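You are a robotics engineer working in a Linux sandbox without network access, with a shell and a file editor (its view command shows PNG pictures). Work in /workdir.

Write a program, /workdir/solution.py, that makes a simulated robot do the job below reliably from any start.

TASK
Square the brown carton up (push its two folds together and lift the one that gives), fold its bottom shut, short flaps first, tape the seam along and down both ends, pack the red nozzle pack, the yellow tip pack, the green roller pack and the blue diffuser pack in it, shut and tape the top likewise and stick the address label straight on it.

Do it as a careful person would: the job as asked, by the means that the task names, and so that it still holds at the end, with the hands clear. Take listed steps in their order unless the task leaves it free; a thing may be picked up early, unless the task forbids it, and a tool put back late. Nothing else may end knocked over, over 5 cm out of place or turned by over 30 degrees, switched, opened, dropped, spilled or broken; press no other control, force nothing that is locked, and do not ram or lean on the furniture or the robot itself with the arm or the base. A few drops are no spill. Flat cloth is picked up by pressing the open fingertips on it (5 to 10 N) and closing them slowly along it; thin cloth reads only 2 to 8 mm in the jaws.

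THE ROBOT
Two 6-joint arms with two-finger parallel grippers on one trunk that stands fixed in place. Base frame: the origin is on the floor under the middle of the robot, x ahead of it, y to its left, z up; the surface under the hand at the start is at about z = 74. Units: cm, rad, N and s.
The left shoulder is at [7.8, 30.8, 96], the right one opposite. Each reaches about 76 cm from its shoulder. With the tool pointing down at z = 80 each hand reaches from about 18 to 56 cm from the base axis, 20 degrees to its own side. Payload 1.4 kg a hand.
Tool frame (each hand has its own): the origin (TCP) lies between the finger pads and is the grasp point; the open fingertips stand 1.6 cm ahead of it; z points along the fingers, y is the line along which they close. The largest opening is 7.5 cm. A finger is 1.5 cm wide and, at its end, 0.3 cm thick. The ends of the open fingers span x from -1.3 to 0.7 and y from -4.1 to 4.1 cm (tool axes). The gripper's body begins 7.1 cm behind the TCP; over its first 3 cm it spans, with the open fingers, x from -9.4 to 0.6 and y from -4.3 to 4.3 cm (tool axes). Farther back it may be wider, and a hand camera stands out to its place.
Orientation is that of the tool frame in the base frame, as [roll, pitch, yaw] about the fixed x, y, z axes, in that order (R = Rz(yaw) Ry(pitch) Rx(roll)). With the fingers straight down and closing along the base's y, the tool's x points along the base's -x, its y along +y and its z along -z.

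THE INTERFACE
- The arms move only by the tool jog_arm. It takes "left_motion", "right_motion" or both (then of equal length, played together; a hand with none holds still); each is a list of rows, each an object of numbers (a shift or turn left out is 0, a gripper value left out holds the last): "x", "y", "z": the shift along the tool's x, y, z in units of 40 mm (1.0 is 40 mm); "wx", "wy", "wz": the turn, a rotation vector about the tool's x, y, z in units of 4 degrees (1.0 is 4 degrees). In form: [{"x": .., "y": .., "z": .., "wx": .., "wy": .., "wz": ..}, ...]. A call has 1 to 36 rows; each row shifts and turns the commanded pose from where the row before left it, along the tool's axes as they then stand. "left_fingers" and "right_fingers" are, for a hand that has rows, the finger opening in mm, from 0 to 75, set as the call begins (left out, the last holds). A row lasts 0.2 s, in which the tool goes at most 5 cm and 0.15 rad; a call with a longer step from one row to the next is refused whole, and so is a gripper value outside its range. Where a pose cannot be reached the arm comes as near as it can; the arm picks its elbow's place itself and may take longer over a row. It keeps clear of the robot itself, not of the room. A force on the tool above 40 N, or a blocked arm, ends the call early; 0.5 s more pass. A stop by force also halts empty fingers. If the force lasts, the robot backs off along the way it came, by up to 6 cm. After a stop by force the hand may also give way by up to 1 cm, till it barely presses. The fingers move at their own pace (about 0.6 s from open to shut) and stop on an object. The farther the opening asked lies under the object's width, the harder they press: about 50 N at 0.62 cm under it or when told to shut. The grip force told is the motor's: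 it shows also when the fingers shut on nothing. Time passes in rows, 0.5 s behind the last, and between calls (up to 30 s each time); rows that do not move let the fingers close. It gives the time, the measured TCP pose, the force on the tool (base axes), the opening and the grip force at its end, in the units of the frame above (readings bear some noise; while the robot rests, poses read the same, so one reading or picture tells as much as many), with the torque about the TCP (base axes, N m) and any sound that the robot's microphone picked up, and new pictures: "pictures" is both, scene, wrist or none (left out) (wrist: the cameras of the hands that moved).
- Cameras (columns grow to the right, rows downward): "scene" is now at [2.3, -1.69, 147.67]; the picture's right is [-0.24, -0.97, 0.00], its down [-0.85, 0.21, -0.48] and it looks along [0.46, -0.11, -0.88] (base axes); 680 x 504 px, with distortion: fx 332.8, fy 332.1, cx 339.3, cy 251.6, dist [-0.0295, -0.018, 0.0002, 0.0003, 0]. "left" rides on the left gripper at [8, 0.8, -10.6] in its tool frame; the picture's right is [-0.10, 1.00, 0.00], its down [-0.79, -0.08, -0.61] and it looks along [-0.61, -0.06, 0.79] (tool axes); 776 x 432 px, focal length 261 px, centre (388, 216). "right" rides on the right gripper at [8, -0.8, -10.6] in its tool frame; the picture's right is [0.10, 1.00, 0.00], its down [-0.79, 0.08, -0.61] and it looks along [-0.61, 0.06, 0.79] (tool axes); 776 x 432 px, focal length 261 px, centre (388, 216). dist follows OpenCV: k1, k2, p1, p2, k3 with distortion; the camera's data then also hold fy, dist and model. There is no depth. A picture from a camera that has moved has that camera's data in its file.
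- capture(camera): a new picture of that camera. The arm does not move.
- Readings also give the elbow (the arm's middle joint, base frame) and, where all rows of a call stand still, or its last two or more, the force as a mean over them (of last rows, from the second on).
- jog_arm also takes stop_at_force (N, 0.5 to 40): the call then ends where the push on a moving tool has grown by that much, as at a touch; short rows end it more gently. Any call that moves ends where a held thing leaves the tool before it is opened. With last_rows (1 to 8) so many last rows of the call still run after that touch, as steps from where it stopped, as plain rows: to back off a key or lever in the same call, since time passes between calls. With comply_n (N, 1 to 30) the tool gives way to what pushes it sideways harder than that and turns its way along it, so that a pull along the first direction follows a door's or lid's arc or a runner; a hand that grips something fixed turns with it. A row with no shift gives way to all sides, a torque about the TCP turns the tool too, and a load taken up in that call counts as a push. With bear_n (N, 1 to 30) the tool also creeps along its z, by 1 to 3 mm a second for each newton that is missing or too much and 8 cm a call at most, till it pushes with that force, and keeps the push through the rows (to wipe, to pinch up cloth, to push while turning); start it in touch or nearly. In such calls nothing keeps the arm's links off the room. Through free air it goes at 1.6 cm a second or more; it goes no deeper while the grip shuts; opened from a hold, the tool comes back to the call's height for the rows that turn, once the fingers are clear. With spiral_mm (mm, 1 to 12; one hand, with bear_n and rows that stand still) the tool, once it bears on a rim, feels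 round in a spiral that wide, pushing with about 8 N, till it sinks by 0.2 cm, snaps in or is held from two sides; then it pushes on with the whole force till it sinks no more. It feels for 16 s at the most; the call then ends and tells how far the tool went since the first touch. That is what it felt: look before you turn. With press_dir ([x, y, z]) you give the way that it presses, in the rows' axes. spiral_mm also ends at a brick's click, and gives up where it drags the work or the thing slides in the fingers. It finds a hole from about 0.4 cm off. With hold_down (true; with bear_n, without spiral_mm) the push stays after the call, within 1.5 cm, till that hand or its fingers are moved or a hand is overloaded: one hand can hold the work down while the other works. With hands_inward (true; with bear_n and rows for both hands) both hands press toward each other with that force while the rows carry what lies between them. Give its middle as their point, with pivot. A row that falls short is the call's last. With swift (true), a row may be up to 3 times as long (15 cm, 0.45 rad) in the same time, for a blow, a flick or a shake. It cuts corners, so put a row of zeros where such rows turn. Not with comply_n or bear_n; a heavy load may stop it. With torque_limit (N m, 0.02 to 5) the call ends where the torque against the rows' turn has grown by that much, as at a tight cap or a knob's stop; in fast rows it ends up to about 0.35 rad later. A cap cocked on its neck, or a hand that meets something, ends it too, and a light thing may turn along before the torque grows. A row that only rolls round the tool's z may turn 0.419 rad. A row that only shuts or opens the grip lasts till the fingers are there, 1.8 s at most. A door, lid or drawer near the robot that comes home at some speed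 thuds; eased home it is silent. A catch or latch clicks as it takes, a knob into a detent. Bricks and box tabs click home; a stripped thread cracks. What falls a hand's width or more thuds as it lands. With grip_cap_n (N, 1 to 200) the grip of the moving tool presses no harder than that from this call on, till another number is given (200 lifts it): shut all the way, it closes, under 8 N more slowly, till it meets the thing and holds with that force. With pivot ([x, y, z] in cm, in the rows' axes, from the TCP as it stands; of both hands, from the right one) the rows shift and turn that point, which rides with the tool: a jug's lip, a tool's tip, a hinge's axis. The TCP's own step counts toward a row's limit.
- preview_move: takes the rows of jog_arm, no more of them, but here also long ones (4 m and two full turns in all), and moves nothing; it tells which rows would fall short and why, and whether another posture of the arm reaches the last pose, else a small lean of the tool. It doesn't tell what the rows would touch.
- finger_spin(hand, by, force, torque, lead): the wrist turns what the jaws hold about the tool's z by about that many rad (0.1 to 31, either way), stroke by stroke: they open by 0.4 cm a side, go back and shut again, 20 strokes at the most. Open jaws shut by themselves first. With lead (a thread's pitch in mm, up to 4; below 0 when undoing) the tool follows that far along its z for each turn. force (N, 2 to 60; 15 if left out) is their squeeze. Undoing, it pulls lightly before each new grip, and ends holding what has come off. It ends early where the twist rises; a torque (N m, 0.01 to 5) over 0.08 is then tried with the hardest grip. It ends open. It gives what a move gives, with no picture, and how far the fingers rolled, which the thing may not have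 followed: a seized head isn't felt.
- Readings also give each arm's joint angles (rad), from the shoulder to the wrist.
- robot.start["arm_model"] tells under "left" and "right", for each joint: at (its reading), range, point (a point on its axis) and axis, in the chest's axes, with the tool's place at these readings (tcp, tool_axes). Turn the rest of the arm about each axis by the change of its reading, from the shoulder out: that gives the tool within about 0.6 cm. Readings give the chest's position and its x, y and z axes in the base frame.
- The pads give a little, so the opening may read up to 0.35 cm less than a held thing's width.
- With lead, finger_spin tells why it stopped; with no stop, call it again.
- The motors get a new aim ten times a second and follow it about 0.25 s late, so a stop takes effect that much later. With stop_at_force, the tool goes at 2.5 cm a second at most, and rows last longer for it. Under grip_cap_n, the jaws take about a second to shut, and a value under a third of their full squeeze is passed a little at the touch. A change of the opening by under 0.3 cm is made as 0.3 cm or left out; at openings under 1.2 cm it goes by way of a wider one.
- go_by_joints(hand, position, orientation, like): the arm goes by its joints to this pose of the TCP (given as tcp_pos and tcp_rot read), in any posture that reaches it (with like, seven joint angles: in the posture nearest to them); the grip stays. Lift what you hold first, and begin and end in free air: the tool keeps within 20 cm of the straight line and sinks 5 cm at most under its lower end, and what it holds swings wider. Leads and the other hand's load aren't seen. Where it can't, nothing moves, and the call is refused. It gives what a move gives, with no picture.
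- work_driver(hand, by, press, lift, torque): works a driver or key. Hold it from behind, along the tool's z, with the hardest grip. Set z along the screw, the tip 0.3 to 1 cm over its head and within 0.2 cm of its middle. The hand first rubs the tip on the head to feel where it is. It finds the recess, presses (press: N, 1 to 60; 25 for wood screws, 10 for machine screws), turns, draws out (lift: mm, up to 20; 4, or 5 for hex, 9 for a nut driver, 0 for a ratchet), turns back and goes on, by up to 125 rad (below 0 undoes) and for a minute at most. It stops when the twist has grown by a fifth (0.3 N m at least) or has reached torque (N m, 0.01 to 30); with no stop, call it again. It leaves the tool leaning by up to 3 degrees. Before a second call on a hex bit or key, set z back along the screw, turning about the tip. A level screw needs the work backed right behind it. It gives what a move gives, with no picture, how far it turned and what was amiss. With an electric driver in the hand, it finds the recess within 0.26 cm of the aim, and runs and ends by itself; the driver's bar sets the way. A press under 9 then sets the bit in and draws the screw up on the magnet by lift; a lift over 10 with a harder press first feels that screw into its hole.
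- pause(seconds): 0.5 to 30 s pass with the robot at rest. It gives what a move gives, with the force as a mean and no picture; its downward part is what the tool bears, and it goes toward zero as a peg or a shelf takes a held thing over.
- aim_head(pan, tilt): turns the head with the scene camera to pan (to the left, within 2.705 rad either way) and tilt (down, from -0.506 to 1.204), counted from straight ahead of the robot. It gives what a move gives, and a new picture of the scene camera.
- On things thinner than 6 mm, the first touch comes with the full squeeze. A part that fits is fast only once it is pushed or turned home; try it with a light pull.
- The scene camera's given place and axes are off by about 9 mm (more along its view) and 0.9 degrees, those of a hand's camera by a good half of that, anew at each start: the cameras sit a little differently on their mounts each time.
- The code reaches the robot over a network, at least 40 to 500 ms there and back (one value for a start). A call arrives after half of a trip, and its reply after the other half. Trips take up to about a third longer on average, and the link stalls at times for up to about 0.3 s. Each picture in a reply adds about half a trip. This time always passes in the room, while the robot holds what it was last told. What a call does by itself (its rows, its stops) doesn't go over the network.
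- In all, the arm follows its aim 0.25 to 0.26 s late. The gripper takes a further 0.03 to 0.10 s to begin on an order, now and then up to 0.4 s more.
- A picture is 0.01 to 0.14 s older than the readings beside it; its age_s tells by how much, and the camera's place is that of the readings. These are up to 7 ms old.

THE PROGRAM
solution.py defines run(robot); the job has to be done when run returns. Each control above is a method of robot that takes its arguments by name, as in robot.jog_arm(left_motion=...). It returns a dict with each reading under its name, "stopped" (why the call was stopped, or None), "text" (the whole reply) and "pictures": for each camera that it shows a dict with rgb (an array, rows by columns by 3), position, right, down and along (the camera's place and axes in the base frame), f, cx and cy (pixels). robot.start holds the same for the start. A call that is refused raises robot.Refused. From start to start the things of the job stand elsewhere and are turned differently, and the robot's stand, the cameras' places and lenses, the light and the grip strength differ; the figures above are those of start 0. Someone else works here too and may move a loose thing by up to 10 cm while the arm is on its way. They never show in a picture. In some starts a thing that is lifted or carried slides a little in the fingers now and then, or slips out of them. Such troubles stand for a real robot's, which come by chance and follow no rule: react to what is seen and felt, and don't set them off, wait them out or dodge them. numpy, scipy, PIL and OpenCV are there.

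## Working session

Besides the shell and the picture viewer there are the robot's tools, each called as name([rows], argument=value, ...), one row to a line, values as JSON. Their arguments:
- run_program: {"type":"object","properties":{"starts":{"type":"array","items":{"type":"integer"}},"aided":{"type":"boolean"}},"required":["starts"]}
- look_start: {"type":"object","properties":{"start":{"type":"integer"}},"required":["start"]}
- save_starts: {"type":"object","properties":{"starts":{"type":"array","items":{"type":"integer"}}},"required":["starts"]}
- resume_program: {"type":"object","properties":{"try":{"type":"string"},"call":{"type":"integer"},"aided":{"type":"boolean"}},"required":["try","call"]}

Start 0 reads:
time_s: 0.0
left_tcp_pos: [29.01, 41.65, 95.38]
left_tcp_rot: [3.133, -0.002, -3.14]
left_contact_force: [0.3, -1.5, -0.6]
left_wrist_torque: [0.01, 0.0, 0.0]
left_finger_gap: 7.49
left_grasp_force: 0.0
left_joint angles: [-0.396, 0.101, 0.0, 1.824, 1.215, 1.58, -0.396]
left_elbow: [10.29, 31.81, 122.29]
right_tcp_pos: [32.09, -23.01, 100.09]
right_tcp_rot: [3.138, 0.0, 3.14]
right_contact_force: [-0.7, -0.6, 1.0]
right_wrist_torque: [-0.02, -0.02, 0.03]
right_finger_gap: 7.49
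right_grasp_force: 0.1
right_joint angles: [0.223, 0.157, 0.0, 1.574, 1.41, 1.567, 0.225]
right_elbow: [12.01, -28.6, 122.09]
chest position: [0.01, 0.01, 96.02]
chest axes: [[1.0, 0.0, 0.0], [0.0, 1.0, 0.0], [0.0, 0.0, 1.0]]
head pan, tilt: [-0.241, 1.072]
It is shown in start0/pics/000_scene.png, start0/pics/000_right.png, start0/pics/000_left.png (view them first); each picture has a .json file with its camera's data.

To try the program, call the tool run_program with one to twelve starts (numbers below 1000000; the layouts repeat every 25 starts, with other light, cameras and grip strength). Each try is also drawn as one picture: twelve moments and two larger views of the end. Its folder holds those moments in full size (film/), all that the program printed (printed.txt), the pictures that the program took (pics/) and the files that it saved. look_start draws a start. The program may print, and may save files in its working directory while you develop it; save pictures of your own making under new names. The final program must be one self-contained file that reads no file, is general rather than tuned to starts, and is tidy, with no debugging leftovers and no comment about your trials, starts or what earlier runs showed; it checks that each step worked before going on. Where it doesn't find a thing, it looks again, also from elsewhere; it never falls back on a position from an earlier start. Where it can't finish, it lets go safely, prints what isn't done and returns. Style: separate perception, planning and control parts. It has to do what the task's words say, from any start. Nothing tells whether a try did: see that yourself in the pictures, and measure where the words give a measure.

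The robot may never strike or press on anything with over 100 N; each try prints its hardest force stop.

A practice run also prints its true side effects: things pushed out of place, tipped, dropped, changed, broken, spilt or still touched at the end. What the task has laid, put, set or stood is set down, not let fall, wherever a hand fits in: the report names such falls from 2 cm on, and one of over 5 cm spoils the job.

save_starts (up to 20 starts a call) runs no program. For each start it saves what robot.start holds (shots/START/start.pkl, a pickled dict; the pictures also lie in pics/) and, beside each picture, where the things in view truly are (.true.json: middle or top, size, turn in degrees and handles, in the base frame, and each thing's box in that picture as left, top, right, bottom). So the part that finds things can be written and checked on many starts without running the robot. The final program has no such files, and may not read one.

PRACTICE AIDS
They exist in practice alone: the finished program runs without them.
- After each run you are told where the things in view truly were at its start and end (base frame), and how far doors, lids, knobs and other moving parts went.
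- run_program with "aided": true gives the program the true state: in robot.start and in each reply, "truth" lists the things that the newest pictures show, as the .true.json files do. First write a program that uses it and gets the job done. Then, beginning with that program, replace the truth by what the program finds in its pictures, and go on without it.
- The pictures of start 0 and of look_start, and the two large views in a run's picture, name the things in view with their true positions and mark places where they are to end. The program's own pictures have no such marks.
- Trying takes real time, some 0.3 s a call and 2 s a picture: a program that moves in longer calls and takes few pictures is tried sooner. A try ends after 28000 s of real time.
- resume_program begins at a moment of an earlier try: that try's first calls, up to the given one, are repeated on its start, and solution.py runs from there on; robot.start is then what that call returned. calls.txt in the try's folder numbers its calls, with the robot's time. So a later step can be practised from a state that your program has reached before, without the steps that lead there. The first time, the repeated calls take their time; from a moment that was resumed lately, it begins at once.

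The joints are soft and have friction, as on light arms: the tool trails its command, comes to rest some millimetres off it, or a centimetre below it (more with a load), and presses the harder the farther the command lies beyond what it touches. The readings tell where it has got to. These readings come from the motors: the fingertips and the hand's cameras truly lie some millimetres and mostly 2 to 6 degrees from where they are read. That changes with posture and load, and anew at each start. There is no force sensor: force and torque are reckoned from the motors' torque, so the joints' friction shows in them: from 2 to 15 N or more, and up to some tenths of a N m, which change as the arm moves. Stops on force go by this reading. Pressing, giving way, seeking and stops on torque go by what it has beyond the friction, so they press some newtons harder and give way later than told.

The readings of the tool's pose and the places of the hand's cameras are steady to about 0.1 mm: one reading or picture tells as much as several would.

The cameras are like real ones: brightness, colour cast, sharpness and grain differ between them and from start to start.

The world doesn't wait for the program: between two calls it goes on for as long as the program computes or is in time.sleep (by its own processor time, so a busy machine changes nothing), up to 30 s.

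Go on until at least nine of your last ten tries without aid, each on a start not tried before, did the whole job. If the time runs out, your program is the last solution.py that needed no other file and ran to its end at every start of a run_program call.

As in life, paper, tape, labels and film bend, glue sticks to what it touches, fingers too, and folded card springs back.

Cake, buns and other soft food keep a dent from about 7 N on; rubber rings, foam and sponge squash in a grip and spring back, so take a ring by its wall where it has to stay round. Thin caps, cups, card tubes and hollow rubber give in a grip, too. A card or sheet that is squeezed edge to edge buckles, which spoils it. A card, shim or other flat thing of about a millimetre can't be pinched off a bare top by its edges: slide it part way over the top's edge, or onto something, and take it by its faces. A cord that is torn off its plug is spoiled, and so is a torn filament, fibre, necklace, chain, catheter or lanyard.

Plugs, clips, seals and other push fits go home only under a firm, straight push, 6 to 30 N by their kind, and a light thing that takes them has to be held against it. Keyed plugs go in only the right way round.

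```bash
cd /workdir; ls -laR . | head -50; nproc; free -g; python3 -c "import sys; print(sys.version)"; pip list 2>/dev/null | head -50
```

```text
.:
total 16
drwxr-xr-x  4 agent agent 4096 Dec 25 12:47 .
drwxr-xr-x 22 root  root  4096 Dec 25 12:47 ..
drwxr-xr-x  2 agent agent 4096 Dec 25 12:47 pics
drwxr-xr-x  3 agent agent 4096 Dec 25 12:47 start0

./pics:
total 8
drwxr-xr-x 2 agent agent 4096 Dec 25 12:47 .
drwxr-xr-x 4 agent agent 4096 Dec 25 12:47 ..

./start0:
total 12
drwxr-xr-x 3 agent agent 4096 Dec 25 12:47 .
drwxr-xr-x 4 agent agent 4096 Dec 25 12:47 ..
drwxr-xr-x 2 agent agent 4096 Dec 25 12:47 pics

./start0/pics:
total 1376
drwxr-xr-x 2 agent agent   4096 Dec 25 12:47 .
drwxr-xr-x 3 agent agent   4096 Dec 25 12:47 ..
-rw-r--r-- 1 agent agent    195 Jan  1  1970 000_left.json
-rw-r--r-- 1 agent agent 367768 Jan  1  1970 000_left.png
-rw-r--r-- 1 agent agent    197 Jan  1  1970 000_right.json
-rw-r--r-- 1 agent agent 464688 Jan  1  1970 000_right.png
-rw-r--r-- 1 agent agent    273 Jan  1  1970 000_scene.json
-rw-r--r-- 1 agent agent 551740 Jan  1  1970 000_scene.png
2
               total        used        free      shared  buff/cache   available
Mem:               3           0           3           0           0           3
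Swap:              0           0           0
3.13.15 (main, Aug  5 2026, 12:25:43) [GCC 15.3.0]
```

View /workdir/start0/pics/000_scene.png

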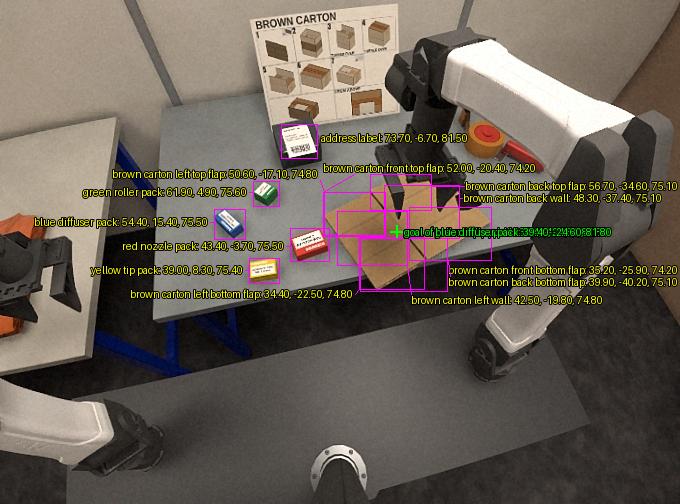

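View /workdir/start0/pics/000_right.png

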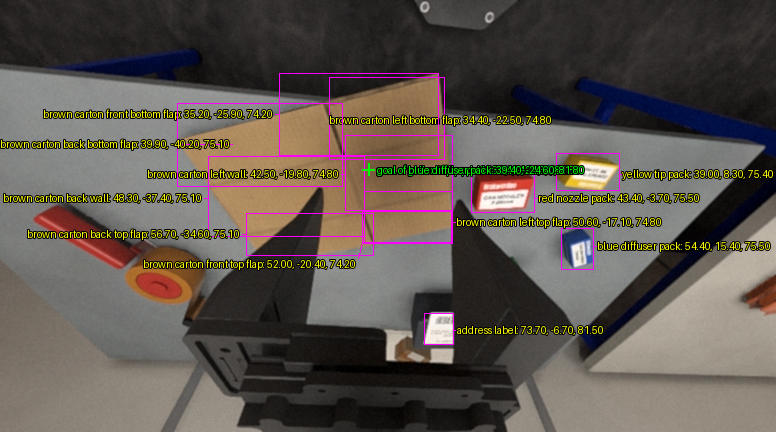

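View /workdir/start0/pics/000_left.png

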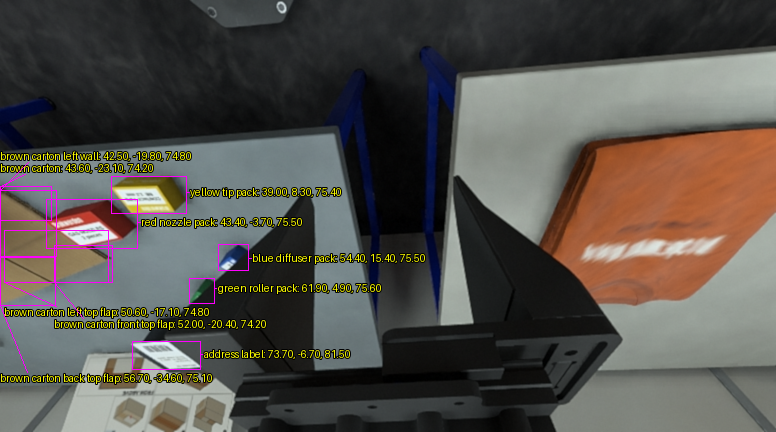

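save_starts(starts=[0,1,2,3,4,5,6,7,8,9,10,11,12,13,14,15,16,17,18,19])

```text
shots/0: start.pkl, pics/000_scene.true.json, pics/000_right.true.json, pics/000_left.true.json
shots/1: start.pkl, pics/000_scene.true.json, pics/000_right.true.json, pics/000_left.true.json
shots/2: start.pkl, pics/000_scene.true.json, pics/000_right.true.json, pics/000_left.true.json
shots/3: start.pkl, pics/000_scene.true.json, pics/000_right.true.json, pics/000_left.true.json
shots/4: start.pkl, pics/000_scene.true.json, pics/000_right.true.json, pics/000_left.true.json
shots/5: start.pkl, pics/000_scene.true.json, pics/000_right.true.json, pics/000_left.true.json
shots/6: start.pkl, pics/000_scene.true.json, pics/000_right.true.json, pics/000_left.true.json
shots/7: start.pkl, pics/000_scene.true.json, pics/000_right.true.json, pics/000_left.true.json
shots/8: start.pkl, pics/000_scene.true.json, pics/000_right.true.json, pics/000_left.true.json
shots/9: start.pkl, pics/000_scene.true.json, pics/000_right.true.json, pics/000_left.true.json
shots/10: start.pkl, pics/000_scene.true.json, pics/000_right.true.json, pics/000_left.true.json
shots/11: start.pkl, pics/000_scene.true.json, pics/000_right.true.json, pics/000_left.true.json
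shots/12: start.pkl, pics/000_scene.true.json, pics/000_right.true.json, pics/000_left.true.json
shots/13: start.pkl, pics/000_scene.true.json, pics/000_right.true.json, pics/000_left.true.json
shots/14: start.pkl, pics/000_scene.true.json, pics/000_right.true.json, pics/000_left.true.json
shots/15: start.pkl, pics/000_scene.true.json, pics/000_right.true.json, pics/000_left.true.json
shots/16: start.pkl, pics/000_scene.true.json, pics/000_right.true.json, pics/000_left.true.json
shots/17: start.pkl, pics/000_scene.true.json, pics/000_right.true.json, pics/000_left.true.json
shots/18: start.pkl, pics/000_scene.true.json, pics/000_right.true.json, pics/000_left.true.json
shots/19: start.pkl, pics/000_scene.true.json, pics/000_right.true.json, pics/000_left.true.json
```

```bash
cd /workdir; cat start0/pics/*.json; python3 -c "
import numpy, scipy, cv2, PIL
print(numpy.__version__, scipy.__version__, cv2.__version__, PIL.__version__)
try:
    import matplotlib; print(matplotlib.__version__)
except Exception as e: print(e)
try:
    import mujoco; print(mujoco.__version__)
except Exception as e: print(e)
"
```

```text
{"position": [21.01, 42.23, 106.04], "right": [0.0972, 0.9952, 0.0096], "down": [0.7872, -0.0828, 0.6112], "along": [0.609, -0.0518, -0.7915], "f": 261.2, "cx": 388.0, "cy": 216.0, "age_s": 0.02}{"position": [24.12, -23.82, 110.74], "right": [-0.0948, 0.9955, 0.0041], "down": [0.7864, 0.0724, 0.6134], "along": [0.6104, 0.0614, -0.7897], "f": 261.2, "cx": 388.0, "cy": 216.0, "age_s": 0.029}{"position": [2.3, -1.69, 147.67], "right": [-0.2378, -0.9713, 0.0], "down": [-0.8531, 0.2089, -0.4782], "along": [0.4644, -0.1137, -0.8783], "f": 332.8, "cx": 339.3, "cy": 251.6, "fy": 332.1, "dist": [-0.0295, -0.018, 0.0002, 0.0003, 0], "model": "radial", "age_s": 0.051}2.3.5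 1.16.1 4.12.0 12.3.0
No module named 'matplotlib'
3.10.0
```

save_starts(starts=[20,21,22,23,24])

```text
shots/20: start.pkl, pics/000_scene.true.json, pics/000_right.true.json, pics/000_left.true.json
shots/21: start.pkl, pics/000_scene.true.json, pics/000_right.true.json, pics/000_left.true.json
shots/22: start.pkl, pics/000_scene.true.json, pics/000_right.true.json, pics/000_left.true.json
shots/23: start.pkl, pics/000_scene.true.json, pics/000_right.true.json, pics/000_left.true.json
shots/24: start.pkl, pics/000_scene.true.json, pics/000_right.true.json, pics/000_left.true.json
```

```bash
cd /workdir; ls shots/0 shots/0/pics; python3 -c "
import json
for c in ['scene','right']:
    d=json.load(open(f'shots/0/pics/000_{c}.true.json'))
    if isinstance(d,list):
        for x in d: print(x)
    else: print(d)
    print()
import pickle
s=pickle.load(open('shots/0/start.pkl','rb'))
for k,v in s.items():
    if k=='pictures':
        for c,p in v.items(): print(c,{a:(b if a!='rgb' else b.shape) for a,b in p.items()})
    else: print(k,':',v)
"
```

```text
shots/0:
pics
start.pkl

shots/0/pics:
000_left.json
000_left.png
000_left.true.json
000_right.json
000_right.png
000_right.true.json
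000_scene.json
000_scene.png
000_scene.true.json
{'time_s': 0.0, 'things': [{'name': 'brown carton', 'centre': [43.6, -23.1, 74.2], 'size': [22.0, 10.1, 0.4], 'yaw': -72.0, 'tilt': 0, 'foot_top_z': [74.0, 74.3]}, {'name': 'red nozzle pack', 'centre': [43.4, -3.7, 75.5], 'size': [8.0, 5.4, 3.0], 'yaw': 99.0, 'tilt': 0, 'foot_top_z': [74.0, 77.0], 'box': [290, 228, 329, 261]}, {'name': 'brown carton inside', 'top': [39.4, -24.6, 81.8], 'size': [20.8, 13.8], 'yaw': -72.0}, {'name': 'yellow tip pack', 'centre': [39.0, 8.3, 75.4], 'size': [6.2, 4.2, 2.8], 'yaw': -92.0, 'tilt': 0, 'foot_top_z': [74.0, 76.8], 'box': [249, 258, 279, 283]}, {'name': 'green roller pack', 'centre': [61.9, 4.9, 75.6], 'size': [4.6, 4.6, 3.2], 'yaw': 133.0, 'tilt': 0, 'foot_top_z': [74.0, 77.2], 'box': [253, 181, 279, 206]}, {'name': 'blue diffuser pack', 'centre': [54.4, 15.4, 75.5], 'size': [7.2, 3.6, 3.0], 'yaw': 33.0, 'tilt': 0, 'foot_top_z': [74.0, 77.0], 'box': [214, 209, 245, 239]}, {'name': 'address label', 'centre': [73.7, -6.7, 81.5], 'size': [7.6, 11.4, 0.0], 'yaw': -87.0, 'tilt': 0, 'foot_top_z': [81.4, 81.6], 'box': [281, 124, 317, 158]}, {'name': 'brown carton left bottom flap', 'centre': [34.4, -22.5, 74.8], 'handles': [[32.4, -25.7, 74.9]], 'moves': 'turns', 'axis': [0.31, -0.95, 0.03], 'pivot': [38.1, -21.3, 74.8], 'now': 0.0, 'shut_open': [90.0, 0.0], 'box': [359, 237, 424, 289]}, {'name': 'brown carton front bottom flap', 'centre': [35.2, -25.9, 74.2], 'handles': [[31.2, -23.5, 74.2]], 'moves': 'turns', 'axis': [-0.31, 0.95, 0.0], 'pivot': [38.8, -24.7, 74.2], 'now': 0.0, 'shut_open': [90.0, 0.0], 'box': [360, 238, 447, 291]}, {'name': 'brown carton left wall', 'centre': [42.5, -19.8, 74.8], 'moves': 'turns', 'axis': [-0.95, -0.31, 0.0], 'pivot': [44.9, -26.9, 74.9], 'now': 2.0, 'shut_open':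 [90.0, 0.0], 'box': [337, 211, 407, 265]}, {'name': 'brown carton back bottom flap', 'centre': [39.9, -40.2, 75.1], 'handles': [[38.2, -44.5, 75.1]], 'moves': 'turns', 'axis': [0.31, -0.95, 0.0], 'pivot': [43.5, -39.0, 75.1], 'now': 0.0, 'shut_open': [90.0, 0.0], 'box': [409, 207, 491, 260]}, {'name': 'brown carton left top flap', 'centre': [50.6, -17.1, 74.8], 'handles': [[53.4, -16.2, 74.8]], 'moves': 'turns', 'axis': [-0.31, 0.95, -0.03], 'pivot': [46.9, -18.3, 74.8], 'now': 0.0, 'shut_open': [90.0, 0.0], 'box': [324, 192, 384, 236]}, {'name': 'brown carton front top flap', 'centre': [52.0, -20.4, 74.2], 'handles': [[54.9, -19.4, 74.2]], 'moves': 'turns', 'axis': [0.31, -0.95, 0.0], 'pivot': [48.4, -21.6, 74.2], 'now': 0.0, 'shut_open': [90.0, 0.0], 'box': [323, 192, 385, 235]}, {'name': 'brown carton back wall', 'centre': [48.3, -37.4, 75.1], 'moves': 'turns', 'axis': [-0.95, -0.31, 0.0], 'pivot': [51.8, -47.8, 74.9], 'now': 178.0, 'shut_open': [90.0, 0.0], 'box': [384, 185, 459, 238]}, {'name': 'brown carton back top flap', 'centre': [56.7, -34.6, 75.1], 'handles': [[59.6, -33.6, 75.1]], 'moves': 'turns', 'axis': [-0.31, 0.95, 0.0], 'pivot': [53.1, -35.8, 75.1], 'now': 0.0, 'shut_open': [90.0, 0.0], 'box': [370, 174, 431, 210]}]}

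{'time_s': 0.0, 'things': [{'name': 'brown carton', 'centre': [43.6, -23.1, 74.2], 'size': [22.0, 10.1, 0.4], 'yaw': -72.0, 'tilt': 0, 'foot_top_z': [74.0, 74.3]}, {'name': 'red nozzle pack', 'centre': [43.4, -3.7, 75.5], 'size': [8.0, 5.4, 3.0], 'yaw': 99.0, 'tilt': 0, 'foot_top_z': [74.0, 77.0], 'box': [471, 170, 534, 212]}, {'name': 'brown carton inside', 'top': [39.4, -24.6, 81.8], 'size': [20.8, 13.8], 'yaw': -72.0}, {'name': 'yellow tip pack', 'centre': [39.0, 8.3, 75.4], 'size': [6.2, 4.2, 2.8], 'yaw': -92.0, 'tilt': 0, 'foot_top_z': [74.0, 76.8], 'box': [556, 153, 619, 190]}, {'name': 'green roller pack', 'centre': [61.9, 4.9, 75.6], 'size': [4.6, 4.6, 3.2], 'yaw': 133.0, 'tilt': 0, 'foot_top_z': [74.0, 77.2]}, {'name': 'blue diffuser pack', 'centre': [54.4, 15.4, 75.5], 'size': [7.2, 3.6, 3.0], 'yaw': 33.0, 'tilt': 0, 'foot_top_z': [74.0, 77.0], 'box': [561, 228, 593, 269]}, {'name': 'address label', 'centre': [73.7, -6.7, 81.5], 'size': [7.6, 11.4, 0.0], 'yaw': -87.0, 'tilt': 0, 'foot_top_z': [81.4, 81.6], 'box': [424, 313, 453, 344]}, {'name': 'brown carton left bottom flap', 'centre': [34.4, -22.5, 74.8], 'handles': [[32.4, -25.7, 74.9]], 'moves': 'turns', 'axis': [0.31, -0.95, 0.03], 'pivot': [38.1, -21.3, 74.8], 'now': 0.0, 'shut_open': [90.0, 0.0], 'box': [329, 77, 444, 159]}, {'name': 'brown carton front bottom flap', 'centre': [35.2, -25.9, 74.2], 'handles': [[31.2, -23.5, 74.2]], 'moves': 'turns', 'axis': [-0.31, 0.95, 0.0], 'pivot': [38.8, -24.7, 74.2], 'now': 0.0, 'shut_open': [90.0, 0.0], 'box': [279, 73, 438, 155]}, {'name': 'brown carton left wall', 'centre': [42.5, -19.8, 74.8], 'moves': 'turns', 'axis': [-0.95, -0.31, 0.0], 'pivot': [44.9, -26.9, 74.9], 'now': 2.0, 'shut_open': [90.0, 0.0], 'box': [345, 135, 452, 210]}, {'name': 'brown carton back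 bottom flap', 'centre': [39.9, -40.2, 75.1], 'handles': [[38.2, -44.5, 75.1]], 'moves': 'turns', 'axis': [0.31, -0.95, 0.0], 'pivot': [43.5, -39.0, 75.1], 'now': 0.0, 'shut_open': [90.0, 0.0], 'box': [177, 103, 342, 186]}, {'name': 'brown carton left top flap', 'centre': [50.6, -17.1, 74.8], 'handles': [[53.4, -16.2, 74.8]], 'moves': 'turns', 'axis': [-0.31, 0.95, -0.03], 'pivot': [46.9, -18.3, 74.8], 'now': 0.0, 'shut_open': [90.0, 0.0], 'box': [364, 191, 452, 243]}, {'name': 'brown carton front top flap', 'centre': [52.0, -20.4, 74.2], 'handles': [[54.9, -19.4, 74.2]], 'moves': 'turns', 'axis': [0.31, -0.95, 0.0], 'pivot': [48.4, -21.6, 74.2], 'now': 0.0, 'shut_open': [90.0, 0.0], 'box': [362, 211, 451, 242]}, {'name': 'brown carton back wall', 'centre': [48.3, -37.4, 75.1], 'moves': 'turns', 'axis': [-0.95, -0.31, 0.0], 'pivot': [51.8, -47.8, 74.9], 'now': 178.0, 'shut_open': [90.0, 0.0], 'box': [208, 156, 364, 236]}, {'name': 'brown carton back top flap', 'centre': [56.7, -34.6, 75.1], 'handles': [[59.6, -33.6, 75.1]], 'moves': 'turns', 'axis': [-0.31, 0.95, 0.0], 'pivot': [53.1, -35.8, 75.1], 'now': 0.0, 'shut_open': [90.0, 0.0], 'box': [246, 213, 373, 255]}]}

stopped : None
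text : time_s: 0.0
left_tcp_pos: [29.01, 41.65, 95.38]
left_tcp_rot: [3.133, -0.002, -3.14]
left_contact_force: [0.3, -1.5, -0.6]
left_wrist_torque: [0.01, 0.0, 0.0]
left_finger_gap: 7.49
left_grasp_force: 0.0
left_joint angles: [-0.396, 0.101, 0.0, 1.824, 1.215, 1.58, -0.396]
left_elbow: [10.29, 31.81, 122.29]
right_tcp_pos: [32.09, -23.01, 100.09]
right_tcp_rot: [3.138, 0.0, 3.14]
right_contact_force: [-0.7, -0.6, 1.0]
right_wrist_torque: [-0.02, -0.02, 0.03]
right_finger_gap: 7.49
right_grasp_force: 0.1
right_joint angles: [0.223, 0.157, 0.0, 1.574, 1.41, 1.567, 0.225]
right_elbow: [12.01, -28.6, 122.09]
chest position: [0.01, 0.01, 96.02]
chest axes: [[1.0, 0.0, 0.0], [0.0, 1.0, 0.0], [0.0, 0.0, 1.0]]
head pan, tilt: [-0.241, 1.072]
time_s : 0.0
left_tcp_pos : [29.01, 41.65, 95.38]
left_tcp_rot : [3.133, -0.002, -3.14]
left_contact_force : [0.3, -1.5, -0.6]
left_wrist_torque : [0.01, 0.0, 0.0]
left_finger_gap : 7.49
left_grasp_force : 0.0
left_joint angles : [-0.396, 0.101, 0.0, 1.824, 1.215, 1.58, -0.396]
left_elbow : [10.29, 31.81, 122.29]
right_tcp_pos : [32.09, -23.01, 100.09]
right_tcp_rot : [3.138, 0.0, 3.14]
right_contact_force : [-0.7, -0.6, 1.0]
right_wrist_torque : [-0.02, -0.02, 0.03]
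right_finger_gap : 7.49
right_grasp_force : 0.1
right_joint angles : [0.223, 0.157, 0.0, 1.574, 1.41, 1.567, 0.225]
right_elbow : [12.01, -28.6, 122.09]
chest position : [0.01, 0.01, 96.02]
chest axes : [[1.0, 0.0, 0.0], [0.0, 1.0, 0.0], [0.0, 0.0, 1.0]]
head pan, tilt : [-0.241, 1.072]
scene {'position': array([  2.3 ,  -1.69, 147.67]), 'right': array([-0.2378, -0.9713,  0.    ]), 'down': array([-0.8531,  0.2089, -0.4782]), 'along': array([ 0.4644, -0.1137, -0.8783]), 'f': 332.8, 'cx': 339.3, 'cy': 251.6, 'fy': 332.1, 'dist': array([-0.0295, -0.018 ,  0.0002,  0.0003,  0.    ]), 'model': 'radial', 'age_s': 0.051, 'rgb': (504, 680, 3)}
right {'position': array([ 24.12, -23.82, 110.74]), 'right': array([-0.0948,  0.9955,  0.0041]), 'down': array([0.7864, 0.0724, 0.6134]), 'along': array([ 0.6104,  0.0614, -0.7897]), 'f': 261.2, 'cx': 388.0, 'cy': 216.0, 'age_s': 0.029, 'rgb': (432, 776, 3)}
left {'position': array([ 21.01,  42.23, 106.04]), 'right': array([0.0972, 0.9952, 0.0096]), 'down': array([ 0.7872, -0.0828,  0.6112]), 'along': array([ 0.609 , -0.0518, -0.7915]), 'f': 261.2, 'cx': 388.0, 'cy': 216.0, 'age_s': 0.02, 'rgb': (432, 776, 3)}
arm_model : {'left': {'at': [-0.39689, 0.10088, 0.0, 1.82404, 1.2144, 1.58022, -0.39567], 'range': [[-2.58309, 3.01942], [-1.53589, 2.05949], [0.0, 0.0], [0.03491, 3.05433], [-1.53589, 1.53589], [0.03491, 3.10669], [-2.05949, 2.05949]], 'point': [[6.0, 30.0, -4.09], [7.85, 30.77, 0.0], [7.85, 30.77, 0.0], [10.3, 31.8, 26.27], [33.41, 41.48, 23.4], [37.07, 43.02, 16.01], [33.42, 41.53, 12.47]], 'axis': [[0.0, 0.0, -1.0], [-0.3865, 0.9223, 0.0], [0.0, 0.0, 0.0], [-0.3865, 0.9223, 0.0], [-0.3865, 0.9223, 0.0], [0.9223, 0.3865, 0.0023], [0.0015, -0.0096, 1.0]], 'slides': [False, False, False, False, False, False, False], 'tcp': [29.0, 41.65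, -0.62], 'tool_axes': [[-1.0, -0.0012, 0.0015], [-0.0012, 1.0, 0.0096], [-0.0015, 0.0096, -1.0]]}, 'right': {'at': [0.22323, 0.15638, 0.0, 1.57341, 1.41075, 1.56661, 0.22462], 'range': [[-2.58309, 3.01942], [-1.53589, 2.05949], [0.0, 0.0], [0.03491, 3.05433], [-1.53589, 1.53589], [0.03491, 3.10669], [-2.05949, 2.05949]], 'point': [[6.0, -30.0, -4.09], [7.95, -29.55, 0.0], [7.95, -29.55, 0.0], [11.96, -28.64, 26.08], [36.48, -23.08, 28.12], [40.34, -22.21, 20.73], [36.49, -23.07, 17.19]], 'axis': [[0.0, 0.0, 1.0], [-0.2214, 0.9752, 0.0], [0.0, 0.0, 0.0], [-0.2214, 0.9752, 0.0], [-0.2214, 0.9752, 0.0], [-0.9752, -0.2214, -0.0011], [0.0001, 0.0043, -1.0]], 'slides': [False, False, False, False, False, False, False], 'tcp': [32.09, -23.0, 4.09], 'tool_axes': [[-1.0, 0.0015, -0.0001], [0.0015, 1.0, 0.0043], [0.0001, 0.0043, -1.0]]}}
```

```bash
cd /workdir; mkdir -p v; cat > tools_mont.py <<'EOF'
import sys, cv2, numpy as np
def montage(paths, cols, out, scale=1.0, labels=True):
    ims=[]
    for p in paths:
        im=cv2.imread(p) if isinstance(p,str) else p
        if scale!=1: im=cv2.resize(im,None,fx=scale,fy=scale,interpolation=cv2.INTER_AREA if scale<1 else cv2.INTER_CUBIC)
        if labels and isinstance(p,str): cv2.putText(im,'/'.join(p.split('/')[-3:]),(4,14),cv2.FONT_HERSHEY_SIMPLEX,0.45,(0,255,255),1)
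        ims.append(im)
    h=max(i.shape[0] for i in ims); w=max(i.shape[1] for i in ims)
    rows=(len(ims)+cols-1)//cols
    M=np.zeros((rows*h,cols*w,3),np.uint8)
    for k,i in enumerate(ims):
        M[(k//cols)*h:(k//cols)*h+i.shape[0],(k%cols)*w:(k%cols)*w+i.shape[1]]=i
    cv2.imwrite(out,M)
if __name__=='__main__':
    montage(sys.argv[4:],int(sys.argv[2]),sys.argv[1],float(sys.argv[3]))
EOF
python3 tools_mont.py v/m.png 3 0.9 shots/{0,1,2,3,4,5,6,7,8}/pics/000_scene.png
python3 - <<'EOF'
import json
for s in range(25):
    d={}
    for c in ['scene','right','left']:
        for t in json.load(open(f'/workdir/shots/{s}/pics/000_{c}.true.json'))['things']:
            d[t['name']]=t
    c=d.get('brown carton'); i=d.get('brown carton inside'); l=d.get('address label')
    print(s,c['centre'],c['size'],c['yaw'],'|',i['size'],'| label',l and (l['centre'],l['yaw'],l['size']), [k for k in d if 'carton' not in k and 'pack' not in k])
EOF
```

```text
0 [43.6, -23.1, 74.2] [22.0, 10.1, 0.4] -72.0 | [20.8, 13.8] | label ([73.7, -6.7, 81.5], -87.0, [7.6, 11.4, 0.0]) ['address label']
1 [51.5, -12.5, 74.2] [22.0, 10.1, 0.4] -90.0 | [20.8, 13.8] | label ([69.0, 13.0, 81.5], -90.0, [7.6, 11.4, 0.0]) ['address label', 'label feeder']
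2 [45.6, -16.2, 74.2] [22.0, 10.1, 0.4] -69.0 | [20.8, 13.8] | label ([67.9, 3.1, 81.5], -77.0, [7.6, 11.4, 0.0]) ['address label']
3 [38.7, -19.5, 74.2] [22.0, 10.1, 0.4] -80.0 | [20.8, 13.8] | label ([66.6, 5.0, 81.5], -67.0, [7.6, 11.4, 0.0]) ['address label']
4 [41.4, -6.8, 74.2] [22.0, 10.1, 0.4] -93.0 | [20.8, 13.8] | label ([59.0, 13.0, 81.5], -90.0, [7.6, 11.4, 0.0]) ['address label', 'label feeder']
5 [43.0, -13.4, 74.2] [22.0, 10.1, 0.4] -96.0 | [20.8, 13.8] | label ([67.2, 13.6, 81.5], -99.0, [7.6, 11.4, 0.0]) ['address label', 'red tape gun']
6 [44.1, -27.9, 74.2] [22.0, 10.1, 0.4] -75.0 | [20.8, 13.8] | label ([70.0, 1.4, 81.5], -124.0, [7.6, 11.4, 0.0]) ['address label']
7 [47.1, -26.2, 74.2] [22.0, 10.1, 0.4] -11.0 | [20.8, 13.8] | label ([61.9, 1.8, 81.5], -108.0, [7.6, 11.4, 0.0]) ['address label']
8 [54.3, -21.0, 74.2] [22.0, 10.1, 0.4] -104.0 | [20.8, 13.8] | label ([70.0, -2.4, 81.5], -72.0, [7.6, 11.4, 0.0]) ['address label']
9 [49.3, -23.9, 74.2] [22.0, 10.1, 0.4] -88.0 | [20.8, 13.8] | label ([58.0, 14.9, 81.5], -103.0, [7.6, 11.4, 0.0]) ['address label']
10 [49.0, -13.0, 74.2] [22.0, 10.1, 0.4] -83.0 | [20.8, 13.8] | label ([52.8, 19.5, 81.5], -79.0, [7.6, 11.4, 0.0]) ['address label']
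11 [46.6, -24.1, 74.2] [22.0, 10.1, 0.4] 1.0 | [20.8, 13.8] | label ([60.4, -2.0, 81.5], -111.0, [7.6, 11.4, 0.0]) ['address label']
12 [51.0, -14.9, 74.2] [22.0, 10.1, 0.4] -57.0 | [20.8, 13.8] | label ([74.3, 3.9, 81.5], -77.0, [7.6, 11.4, 0.0]) ['address label']
13 [42.6, -12.8, 74.2] [22.0, 10.1, 0.4] -64.0 | [20.8, 13.8] | label ([67.7, 6.4, 81.5], -106.0, [7.6, 11.4, 0.0]) ['address label']
14 [49.0, -18.9, 74.2] [22.0, 10.1, 0.4] -79.0 | [20.8, 13.8] | label ([65.6, 6.8, 81.5], -77.0, [7.6, 11.4, 0.0]) ['address label']
15 [38.2, -24.9, 74.2] [22.0, 10.1, 0.4] -48.0 | [20.8, 13.8] | label ([60.3, -5.0, 81.5], -54.0, [7.6, 11.4, 0.0]) ['address label', 'label feeder']
16 [48.9, -17.7, 74.2] [22.0, 10.1, 0.4] -69.0 | [20.8, 13.8] | label ([67.0, 20.6, 81.5], -104.0, [7.6, 11.4, 0.0]) ['address label', 'label feeder']
17 [51.5, -17.5, 74.2] [22.0, 10.1, 0.4] -90.0 | [20.8, 13.8] | label ([69.0, 8.0, 81.5], -90.0, [7.6, 11.4, 0.0]) ['address label']
18 [46.3, -6.3, 74.2] [22.0, 10.1, 0.4] -85.0 | [20.8, 13.8] | label ([71.9, 14.8, 81.5], -66.0, [7.6, 11.4, 0.0]) ['address label', 'label feeder']
19 [43.6, -10.1, 74.2] [22.0, 10.1, 0.4] -88.0 | [20.8, 13.8] | label ([63.7, 25.1, 81.5], -81.0, [7.6, 11.4, 0.0]) ['address label']
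20 [51.5, -17.5, 74.2] [22.0, 10.1, 0.4] -90.0 | [20.8, 13.8] | label ([69.0, 8.0, 81.5], -90.0, [7.6, 11.4, 0.0]) ['address label']
21 [46.5, -22.5, 74.2] [22.0, 10.1, 0.4] -90.0 | [20.8, 13.8] | label ([64.0, 3.0, 81.5], -90.0, [7.6, 11.4, 0.0]) ['address label']
22 [32.7, -8.4, 74.2] [22.0, 10.1, 0.4] -78.0 | [20.8, 13.8] | label ([65.7, 14.6, 81.5], -113.0, [7.6, 11.4, 0.0]) ['address label', 'label feeder']
23 [46.5, -27.5, 74.2] [22.0, 10.1, 0.4] -90.0 | [20.8, 13.8] | label ([64.0, -2.0, 81.5], -90.0, [7.6, 11.4, 0.0]) ['address label']
24 [41.0, -13.4, 74.2] [22.0, 10.1, 0.4] -65.0 | [20.8, 13.8] | label ([65.7, 9.4, 81.5], -51.0, [7.6, 11.4, 0.0]) ['address label', 'label feeder']
```

View /workdir/v/m.png

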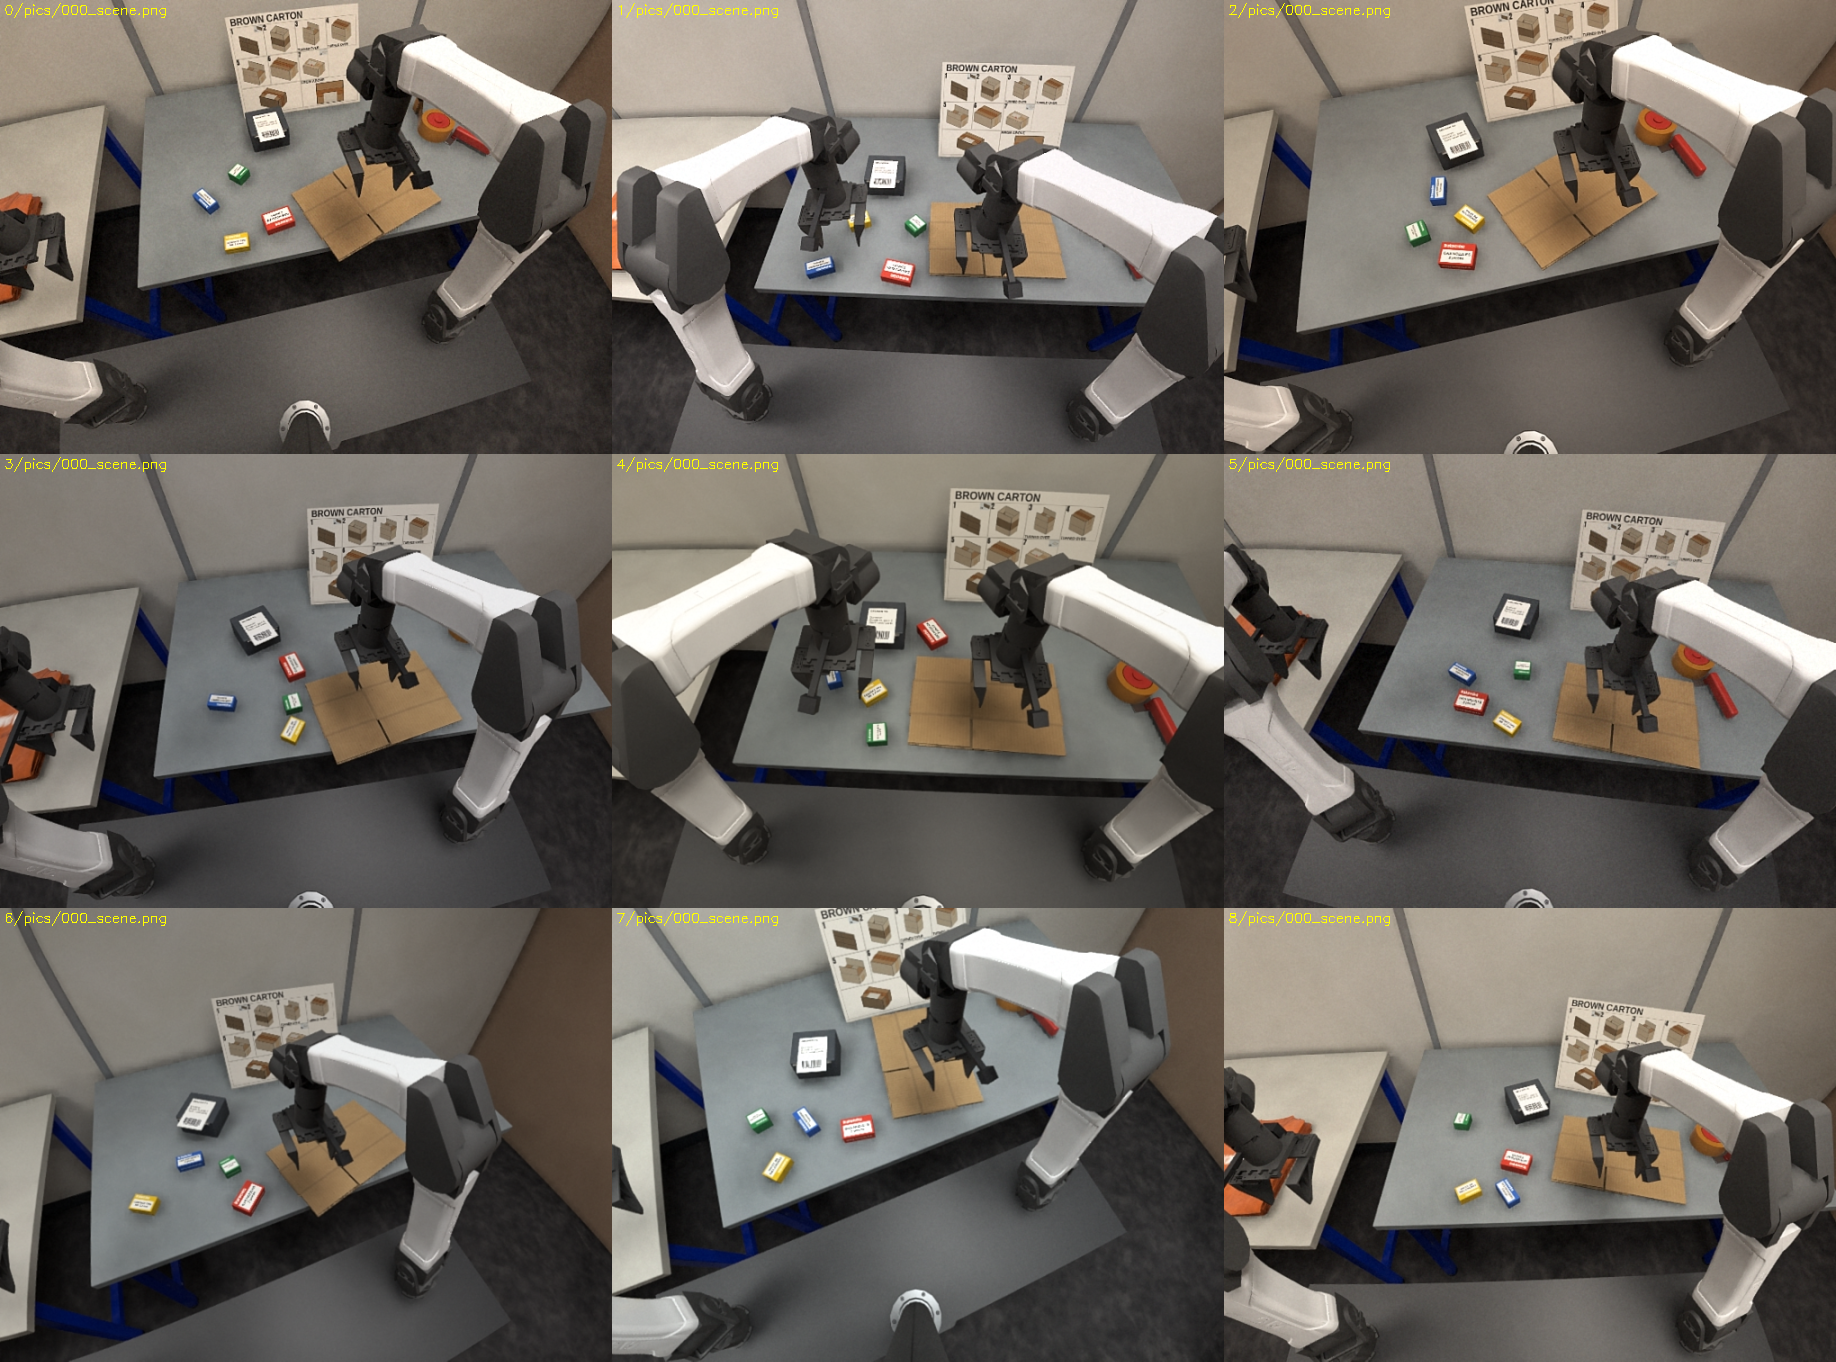

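```bash
cd /workdir; python3 - <<'EOF'
import json
names=set()
for s in range(25):
    d={}
    for c in ['scene','right','left']:
        for t in json.load(open(f'/workdir/shots/{s}/pics/000_{c}.true.json'))['things']:
            d[t['name']]=t
    for k in d:
        if k not in names:
            names.add(k); print(s,d[k])
print()
for s in [1,17]:
    d={}
    for c in ['scene','right','left']:
        for t in json.load(open(f'/workdir/shots/{s}/pics/000_{c}.true.json'))['things']:
            t.pop('box',None)
            d[t['name']]=t
    if s==1:
        for k in d: print(d[k])
EOF
python3 tools_mont.py v/m.png 4 0.7 shots/{9,10,11,12,13,14,15,16,17,18,19,20,21,22,23,24}/pics/000_scene.png
```

```text
0 {'name': 'brown carton', 'centre': [43.6, -23.1, 74.2], 'size': [22.0, 10.1, 0.4], 'yaw': -72.0, 'tilt': 0, 'foot_top_z': [74.0, 74.3], 'box': [0, 186, 51, 220]}
0 {'name': 'red nozzle pack', 'centre': [43.4, -3.7, 75.5], 'size': [8.0, 5.4, 3.0], 'yaw': 99.0, 'tilt': 0, 'foot_top_z': [74.0, 77.0], 'box': [46, 199, 137, 248]}
0 {'name': 'brown carton inside', 'top': [39.4, -24.6, 81.8], 'size': [20.8, 13.8], 'yaw': -72.0}
0 {'name': 'yellow tip pack', 'centre': [39.0, 8.3, 75.4], 'size': [6.2, 4.2, 2.8], 'yaw': -92.0, 'tilt': 0, 'foot_top_z': [74.0, 76.8], 'box': [111, 176, 186, 213]}
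0 {'name': 'green roller pack', 'centre': [61.9, 4.9, 75.6], 'size': [4.6, 4.6, 3.2], 'yaw': 133.0, 'tilt': 0, 'foot_top_z': [74.0, 77.2], 'box': [189, 278, 214, 303]}
0 {'name': 'blue diffuser pack', 'centre': [54.4, 15.4, 75.5], 'size': [7.2, 3.6, 3.0], 'yaw': 33.0, 'tilt': 0, 'foot_top_z': [74.0, 77.0], 'box': [218, 244, 248, 270]}
0 {'name': 'address label', 'centre': [73.7, -6.7, 81.5], 'size': [7.6, 11.4, 0.0], 'yaw': -87.0, 'tilt': 0, 'foot_top_z': [81.4, 81.6], 'box': [132, 341, 200, 369]}
0 {'name': 'brown carton left bottom flap', 'centre': [34.4, -22.5, 74.8], 'handles': [[32.4, -25.7, 74.9]], 'moves': 'turns', 'axis': [0.31, -0.95, 0.03], 'pivot': [38.1, -21.3, 74.8], 'now': 0.0, 'shut_open': [90.0, 0.0]}
0 {'name': 'brown carton front bottom flap', 'centre': [35.2, -25.9, 74.2], 'handles': [[31.2, -23.5, 74.2]], 'moves': 'turns', 'axis': [-0.31, 0.95, 0.0], 'pivot': [38.8, -24.7, 74.2], 'now': 0.0, 'shut_open': [90.0, 0.0]}
0 {'name': 'brown carton left wall', 'centre': [42.5, -19.8, 74.8], 'moves': 'turns', 'axis': [-0.95, -0.31, 0.0], 'pivot': [44.9, -26.9, 74.9], 'now': 2.0, 'shut_open': [90.0, 0.0], 'box': [0, 190, 56, 256]}
0 {'name': 'brown carton back bottom flap', 'centre': [39.9, -40.2, 75.1], 'handles': [[38.2, -44.5, 75.1]], 'moves': 'turns', 'axis': [0.31, -0.95, 0.0], 'pivot': [43.5, -39.0, 75.1], 'now': 0.0, 'shut_open': [90.0, 0.0]}
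0 {'name': 'brown carton left top flap', 'centre': [50.6, -17.1, 74.8], 'handles': [[53.4, -16.2, 74.8]], 'moves': 'turns', 'axis': [-0.31, 0.95, -0.03], 'pivot': [46.9, -18.3, 74.8], 'now': 0.0, 'shut_open': [90.0, 0.0], 'box': [4, 230, 108, 282]}
0 {'name': 'brown carton front top flap', 'centre': [52.0, -20.4, 74.2], 'handles': [[54.9, -19.4, 74.2]], 'moves': 'turns', 'axis': [0.31, -0.95, 0.0], 'pivot': [48.4, -21.6, 74.2], 'now': 0.0, 'shut_open': [90.0, 0.0], 'box': [54, 245, 112, 282]}
0 {'name': 'brown carton back wall', 'centre': [48.3, -37.4, 75.1], 'moves': 'turns', 'axis': [-0.95, -0.31, 0.0], 'pivot': [51.8, -47.8, 74.9], 'now': 178.0, 'shut_open': [90.0, 0.0]}
0 {'name': 'brown carton back top flap', 'centre': [56.7, -34.6, 75.1], 'handles': [[59.6, -33.6, 75.1]], 'moves': 'turns', 'axis': [-0.31, 0.95, 0.0], 'pivot': [53.1, -35.8, 75.1], 'now': 0.0, 'shut_open': [90.0, 0.0], 'box': [0, 257, 55, 305]}
1 {'name': 'label feeder', 'centre': [71.6, 13.0, 77.7], 'size': [12.0, 11.8, 7.5], 'yaw': -90.0, 'tilt': 0, 'foot_top_z': [74.0, 81.5], 'box': [337, 280, 406, 346]}
5 {'name': 'red tape gun', 'centre': [56.8, -42.5, 76.9], 'size': [30.7, 12.5, 5.8], 'yaw': 15.0, 'tilt': 0, 'foot_top_z': [74.0, 79.8], 'handles': [[48.2, -46.5, 76.9]]}
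7 {'name': 'brown carton right top flap', 'centre': [66.8, -21.3, 74.4], 'handles': [[67.4, -18.4, 74.4]], 'moves': 'turns', 'axis': [0.98, -0.18, 0.03], 'pivot': [66.1, -25.0, 74.4], 'now': -0.0, 'shut_open': [90.0, 0.0], 'box': [115, 285, 151, 325]}

{'name': 'brown carton', 'centre': [51.5, -12.5, 74.2], 'size': [22.0, 10.1, 0.4], 'yaw': -90.0, 'tilt': 0, 'foot_top_z': [74.0, 74.3]}
{'name': 'red nozzle pack', 'centre': [38.6, 6.5, 75.5], 'size': [8.0, 5.4, 3.0], 'yaw': 79.0, 'tilt': 0, 'foot_top_z': [74.0, 77.0]}
{'name': 'brown carton inside', 'top': [47.0, -12.5, 81.8], 'size': [20.8, 13.8], 'yaw': -90.0}
{'name': 'yellow tip pack', 'centre': [55.0, 19.5, 75.4], 'size': [6.2, 4.2, 2.8], 'yaw': 113.0, 'tilt': 0, 'foot_top_z': [74.0, 76.8]}
{'name': 'green roller pack', 'centre': [53.9, 2.6, 75.6], 'size': [4.6, 4.6, 3.2], 'yaw': 44.0, 'tilt': 0, 'foot_top_z': [74.0, 77.2]}
{'name': 'blue diffuser pack', 'centre': [39.2, 27.7, 75.5], 'size': [7.2, 3.6, 3.0], 'yaw': 110.0, 'tilt': 0, 'foot_top_z': [74.0, 77.0]}
{'name': 'address label', 'centre': [69.0, 13.0, 81.5], 'size': [7.6, 11.4, 0.0], 'yaw': -90.0, 'tilt': 0, 'foot_top_z': [81.4, 81.6]}
{'name': 'brown carton left bottom flap', 'centre': [43.0, -9.0, 74.8], 'handles': [[40.0, -11.4, 74.9]], 'moves': 'turns', 'axis': [0.0, -1.0, 0.03], 'pivot': [46.8, -9.0, 74.8], 'now': 0.0, 'shut_open': [90.0, 0.0]}
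{'name': 'brown carton front bottom flap', 'centre': [42.6, -12.5, 74.2], 'handles': [[39.6, -8.9, 74.2]], 'moves': 'turns', 'axis': [0.0, 1.0, 0.0], 'pivot': [46.4, -12.5, 74.2], 'now': 0.0, 'shut_open': [90.0, 0.0]}
{'name': 'brown carton back bottom flap', 'centre': [42.6, -27.5, 75.1], 'handles': [[39.6, -31.1, 75.1]], 'moves': 'turns', 'axis': [0.0, -1.0, 0.0], 'pivot': [46.4, -27.5, 75.1], 'now': 0.0, 'shut_open': [90.0, 0.0]}
{'name': 'brown carton left wall', 'centre': [51.5, -9.0, 74.8], 'moves': 'turns', 'axis': [-1.0, 0.0, 0.0], 'pivot': [51.5, -16.5, 74.9], 'now': 2.0, 'shut_open': [90.0, 0.0]}
{'name': 'brown carton back wall', 'centre': [51.5, -27.5, 75.1], 'moves': 'turns', 'axis': [-1.0, 0.0, 0.0], 'pivot': [51.5, -38.5, 74.9], 'now': 178.0, 'shut_open': [90.0, 0.0]}
{'name': 'brown carton left top flap', 'centre': [60.0, -9.0, 74.8], 'handles': [[63.0, -9.0, 74.8]], 'moves': 'turns', 'axis': [0.0, 1.0, -0.03], 'pivot': [56.2, -9.0, 74.8], 'now': 0.0, 'shut_open': [90.0, 0.0]}
{'name': 'brown carton front top flap', 'centre': [60.4, -12.5, 74.2], 'handles': [[63.4, -12.5, 74.2]], 'moves': 'turns', 'axis': [0.0, -1.0, 0.0], 'pivot': [56.6, -12.5, 74.2], 'now': 0.0, 'shut_open': [90.0, 0.0]}
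{'name': 'brown carton back top flap', 'centre': [60.4, -27.5, 75.1], 'handles': [[63.4, -27.5, 75.1]], 'moves': 'turns', 'axis': [0.0, 1.0, 0.0], 'pivot': [56.6, -27.5, 75.1], 'now': 0.0, 'shut_open': [90.0, 0.0]}
{'name': 'label feeder', 'centre': [71.6, 13.0, 77.7], 'size': [12.0, 11.8, 7.5], 'yaw': -90.0, 'tilt': 0, 'foot_top_z': [74.0, 81.5]}
```

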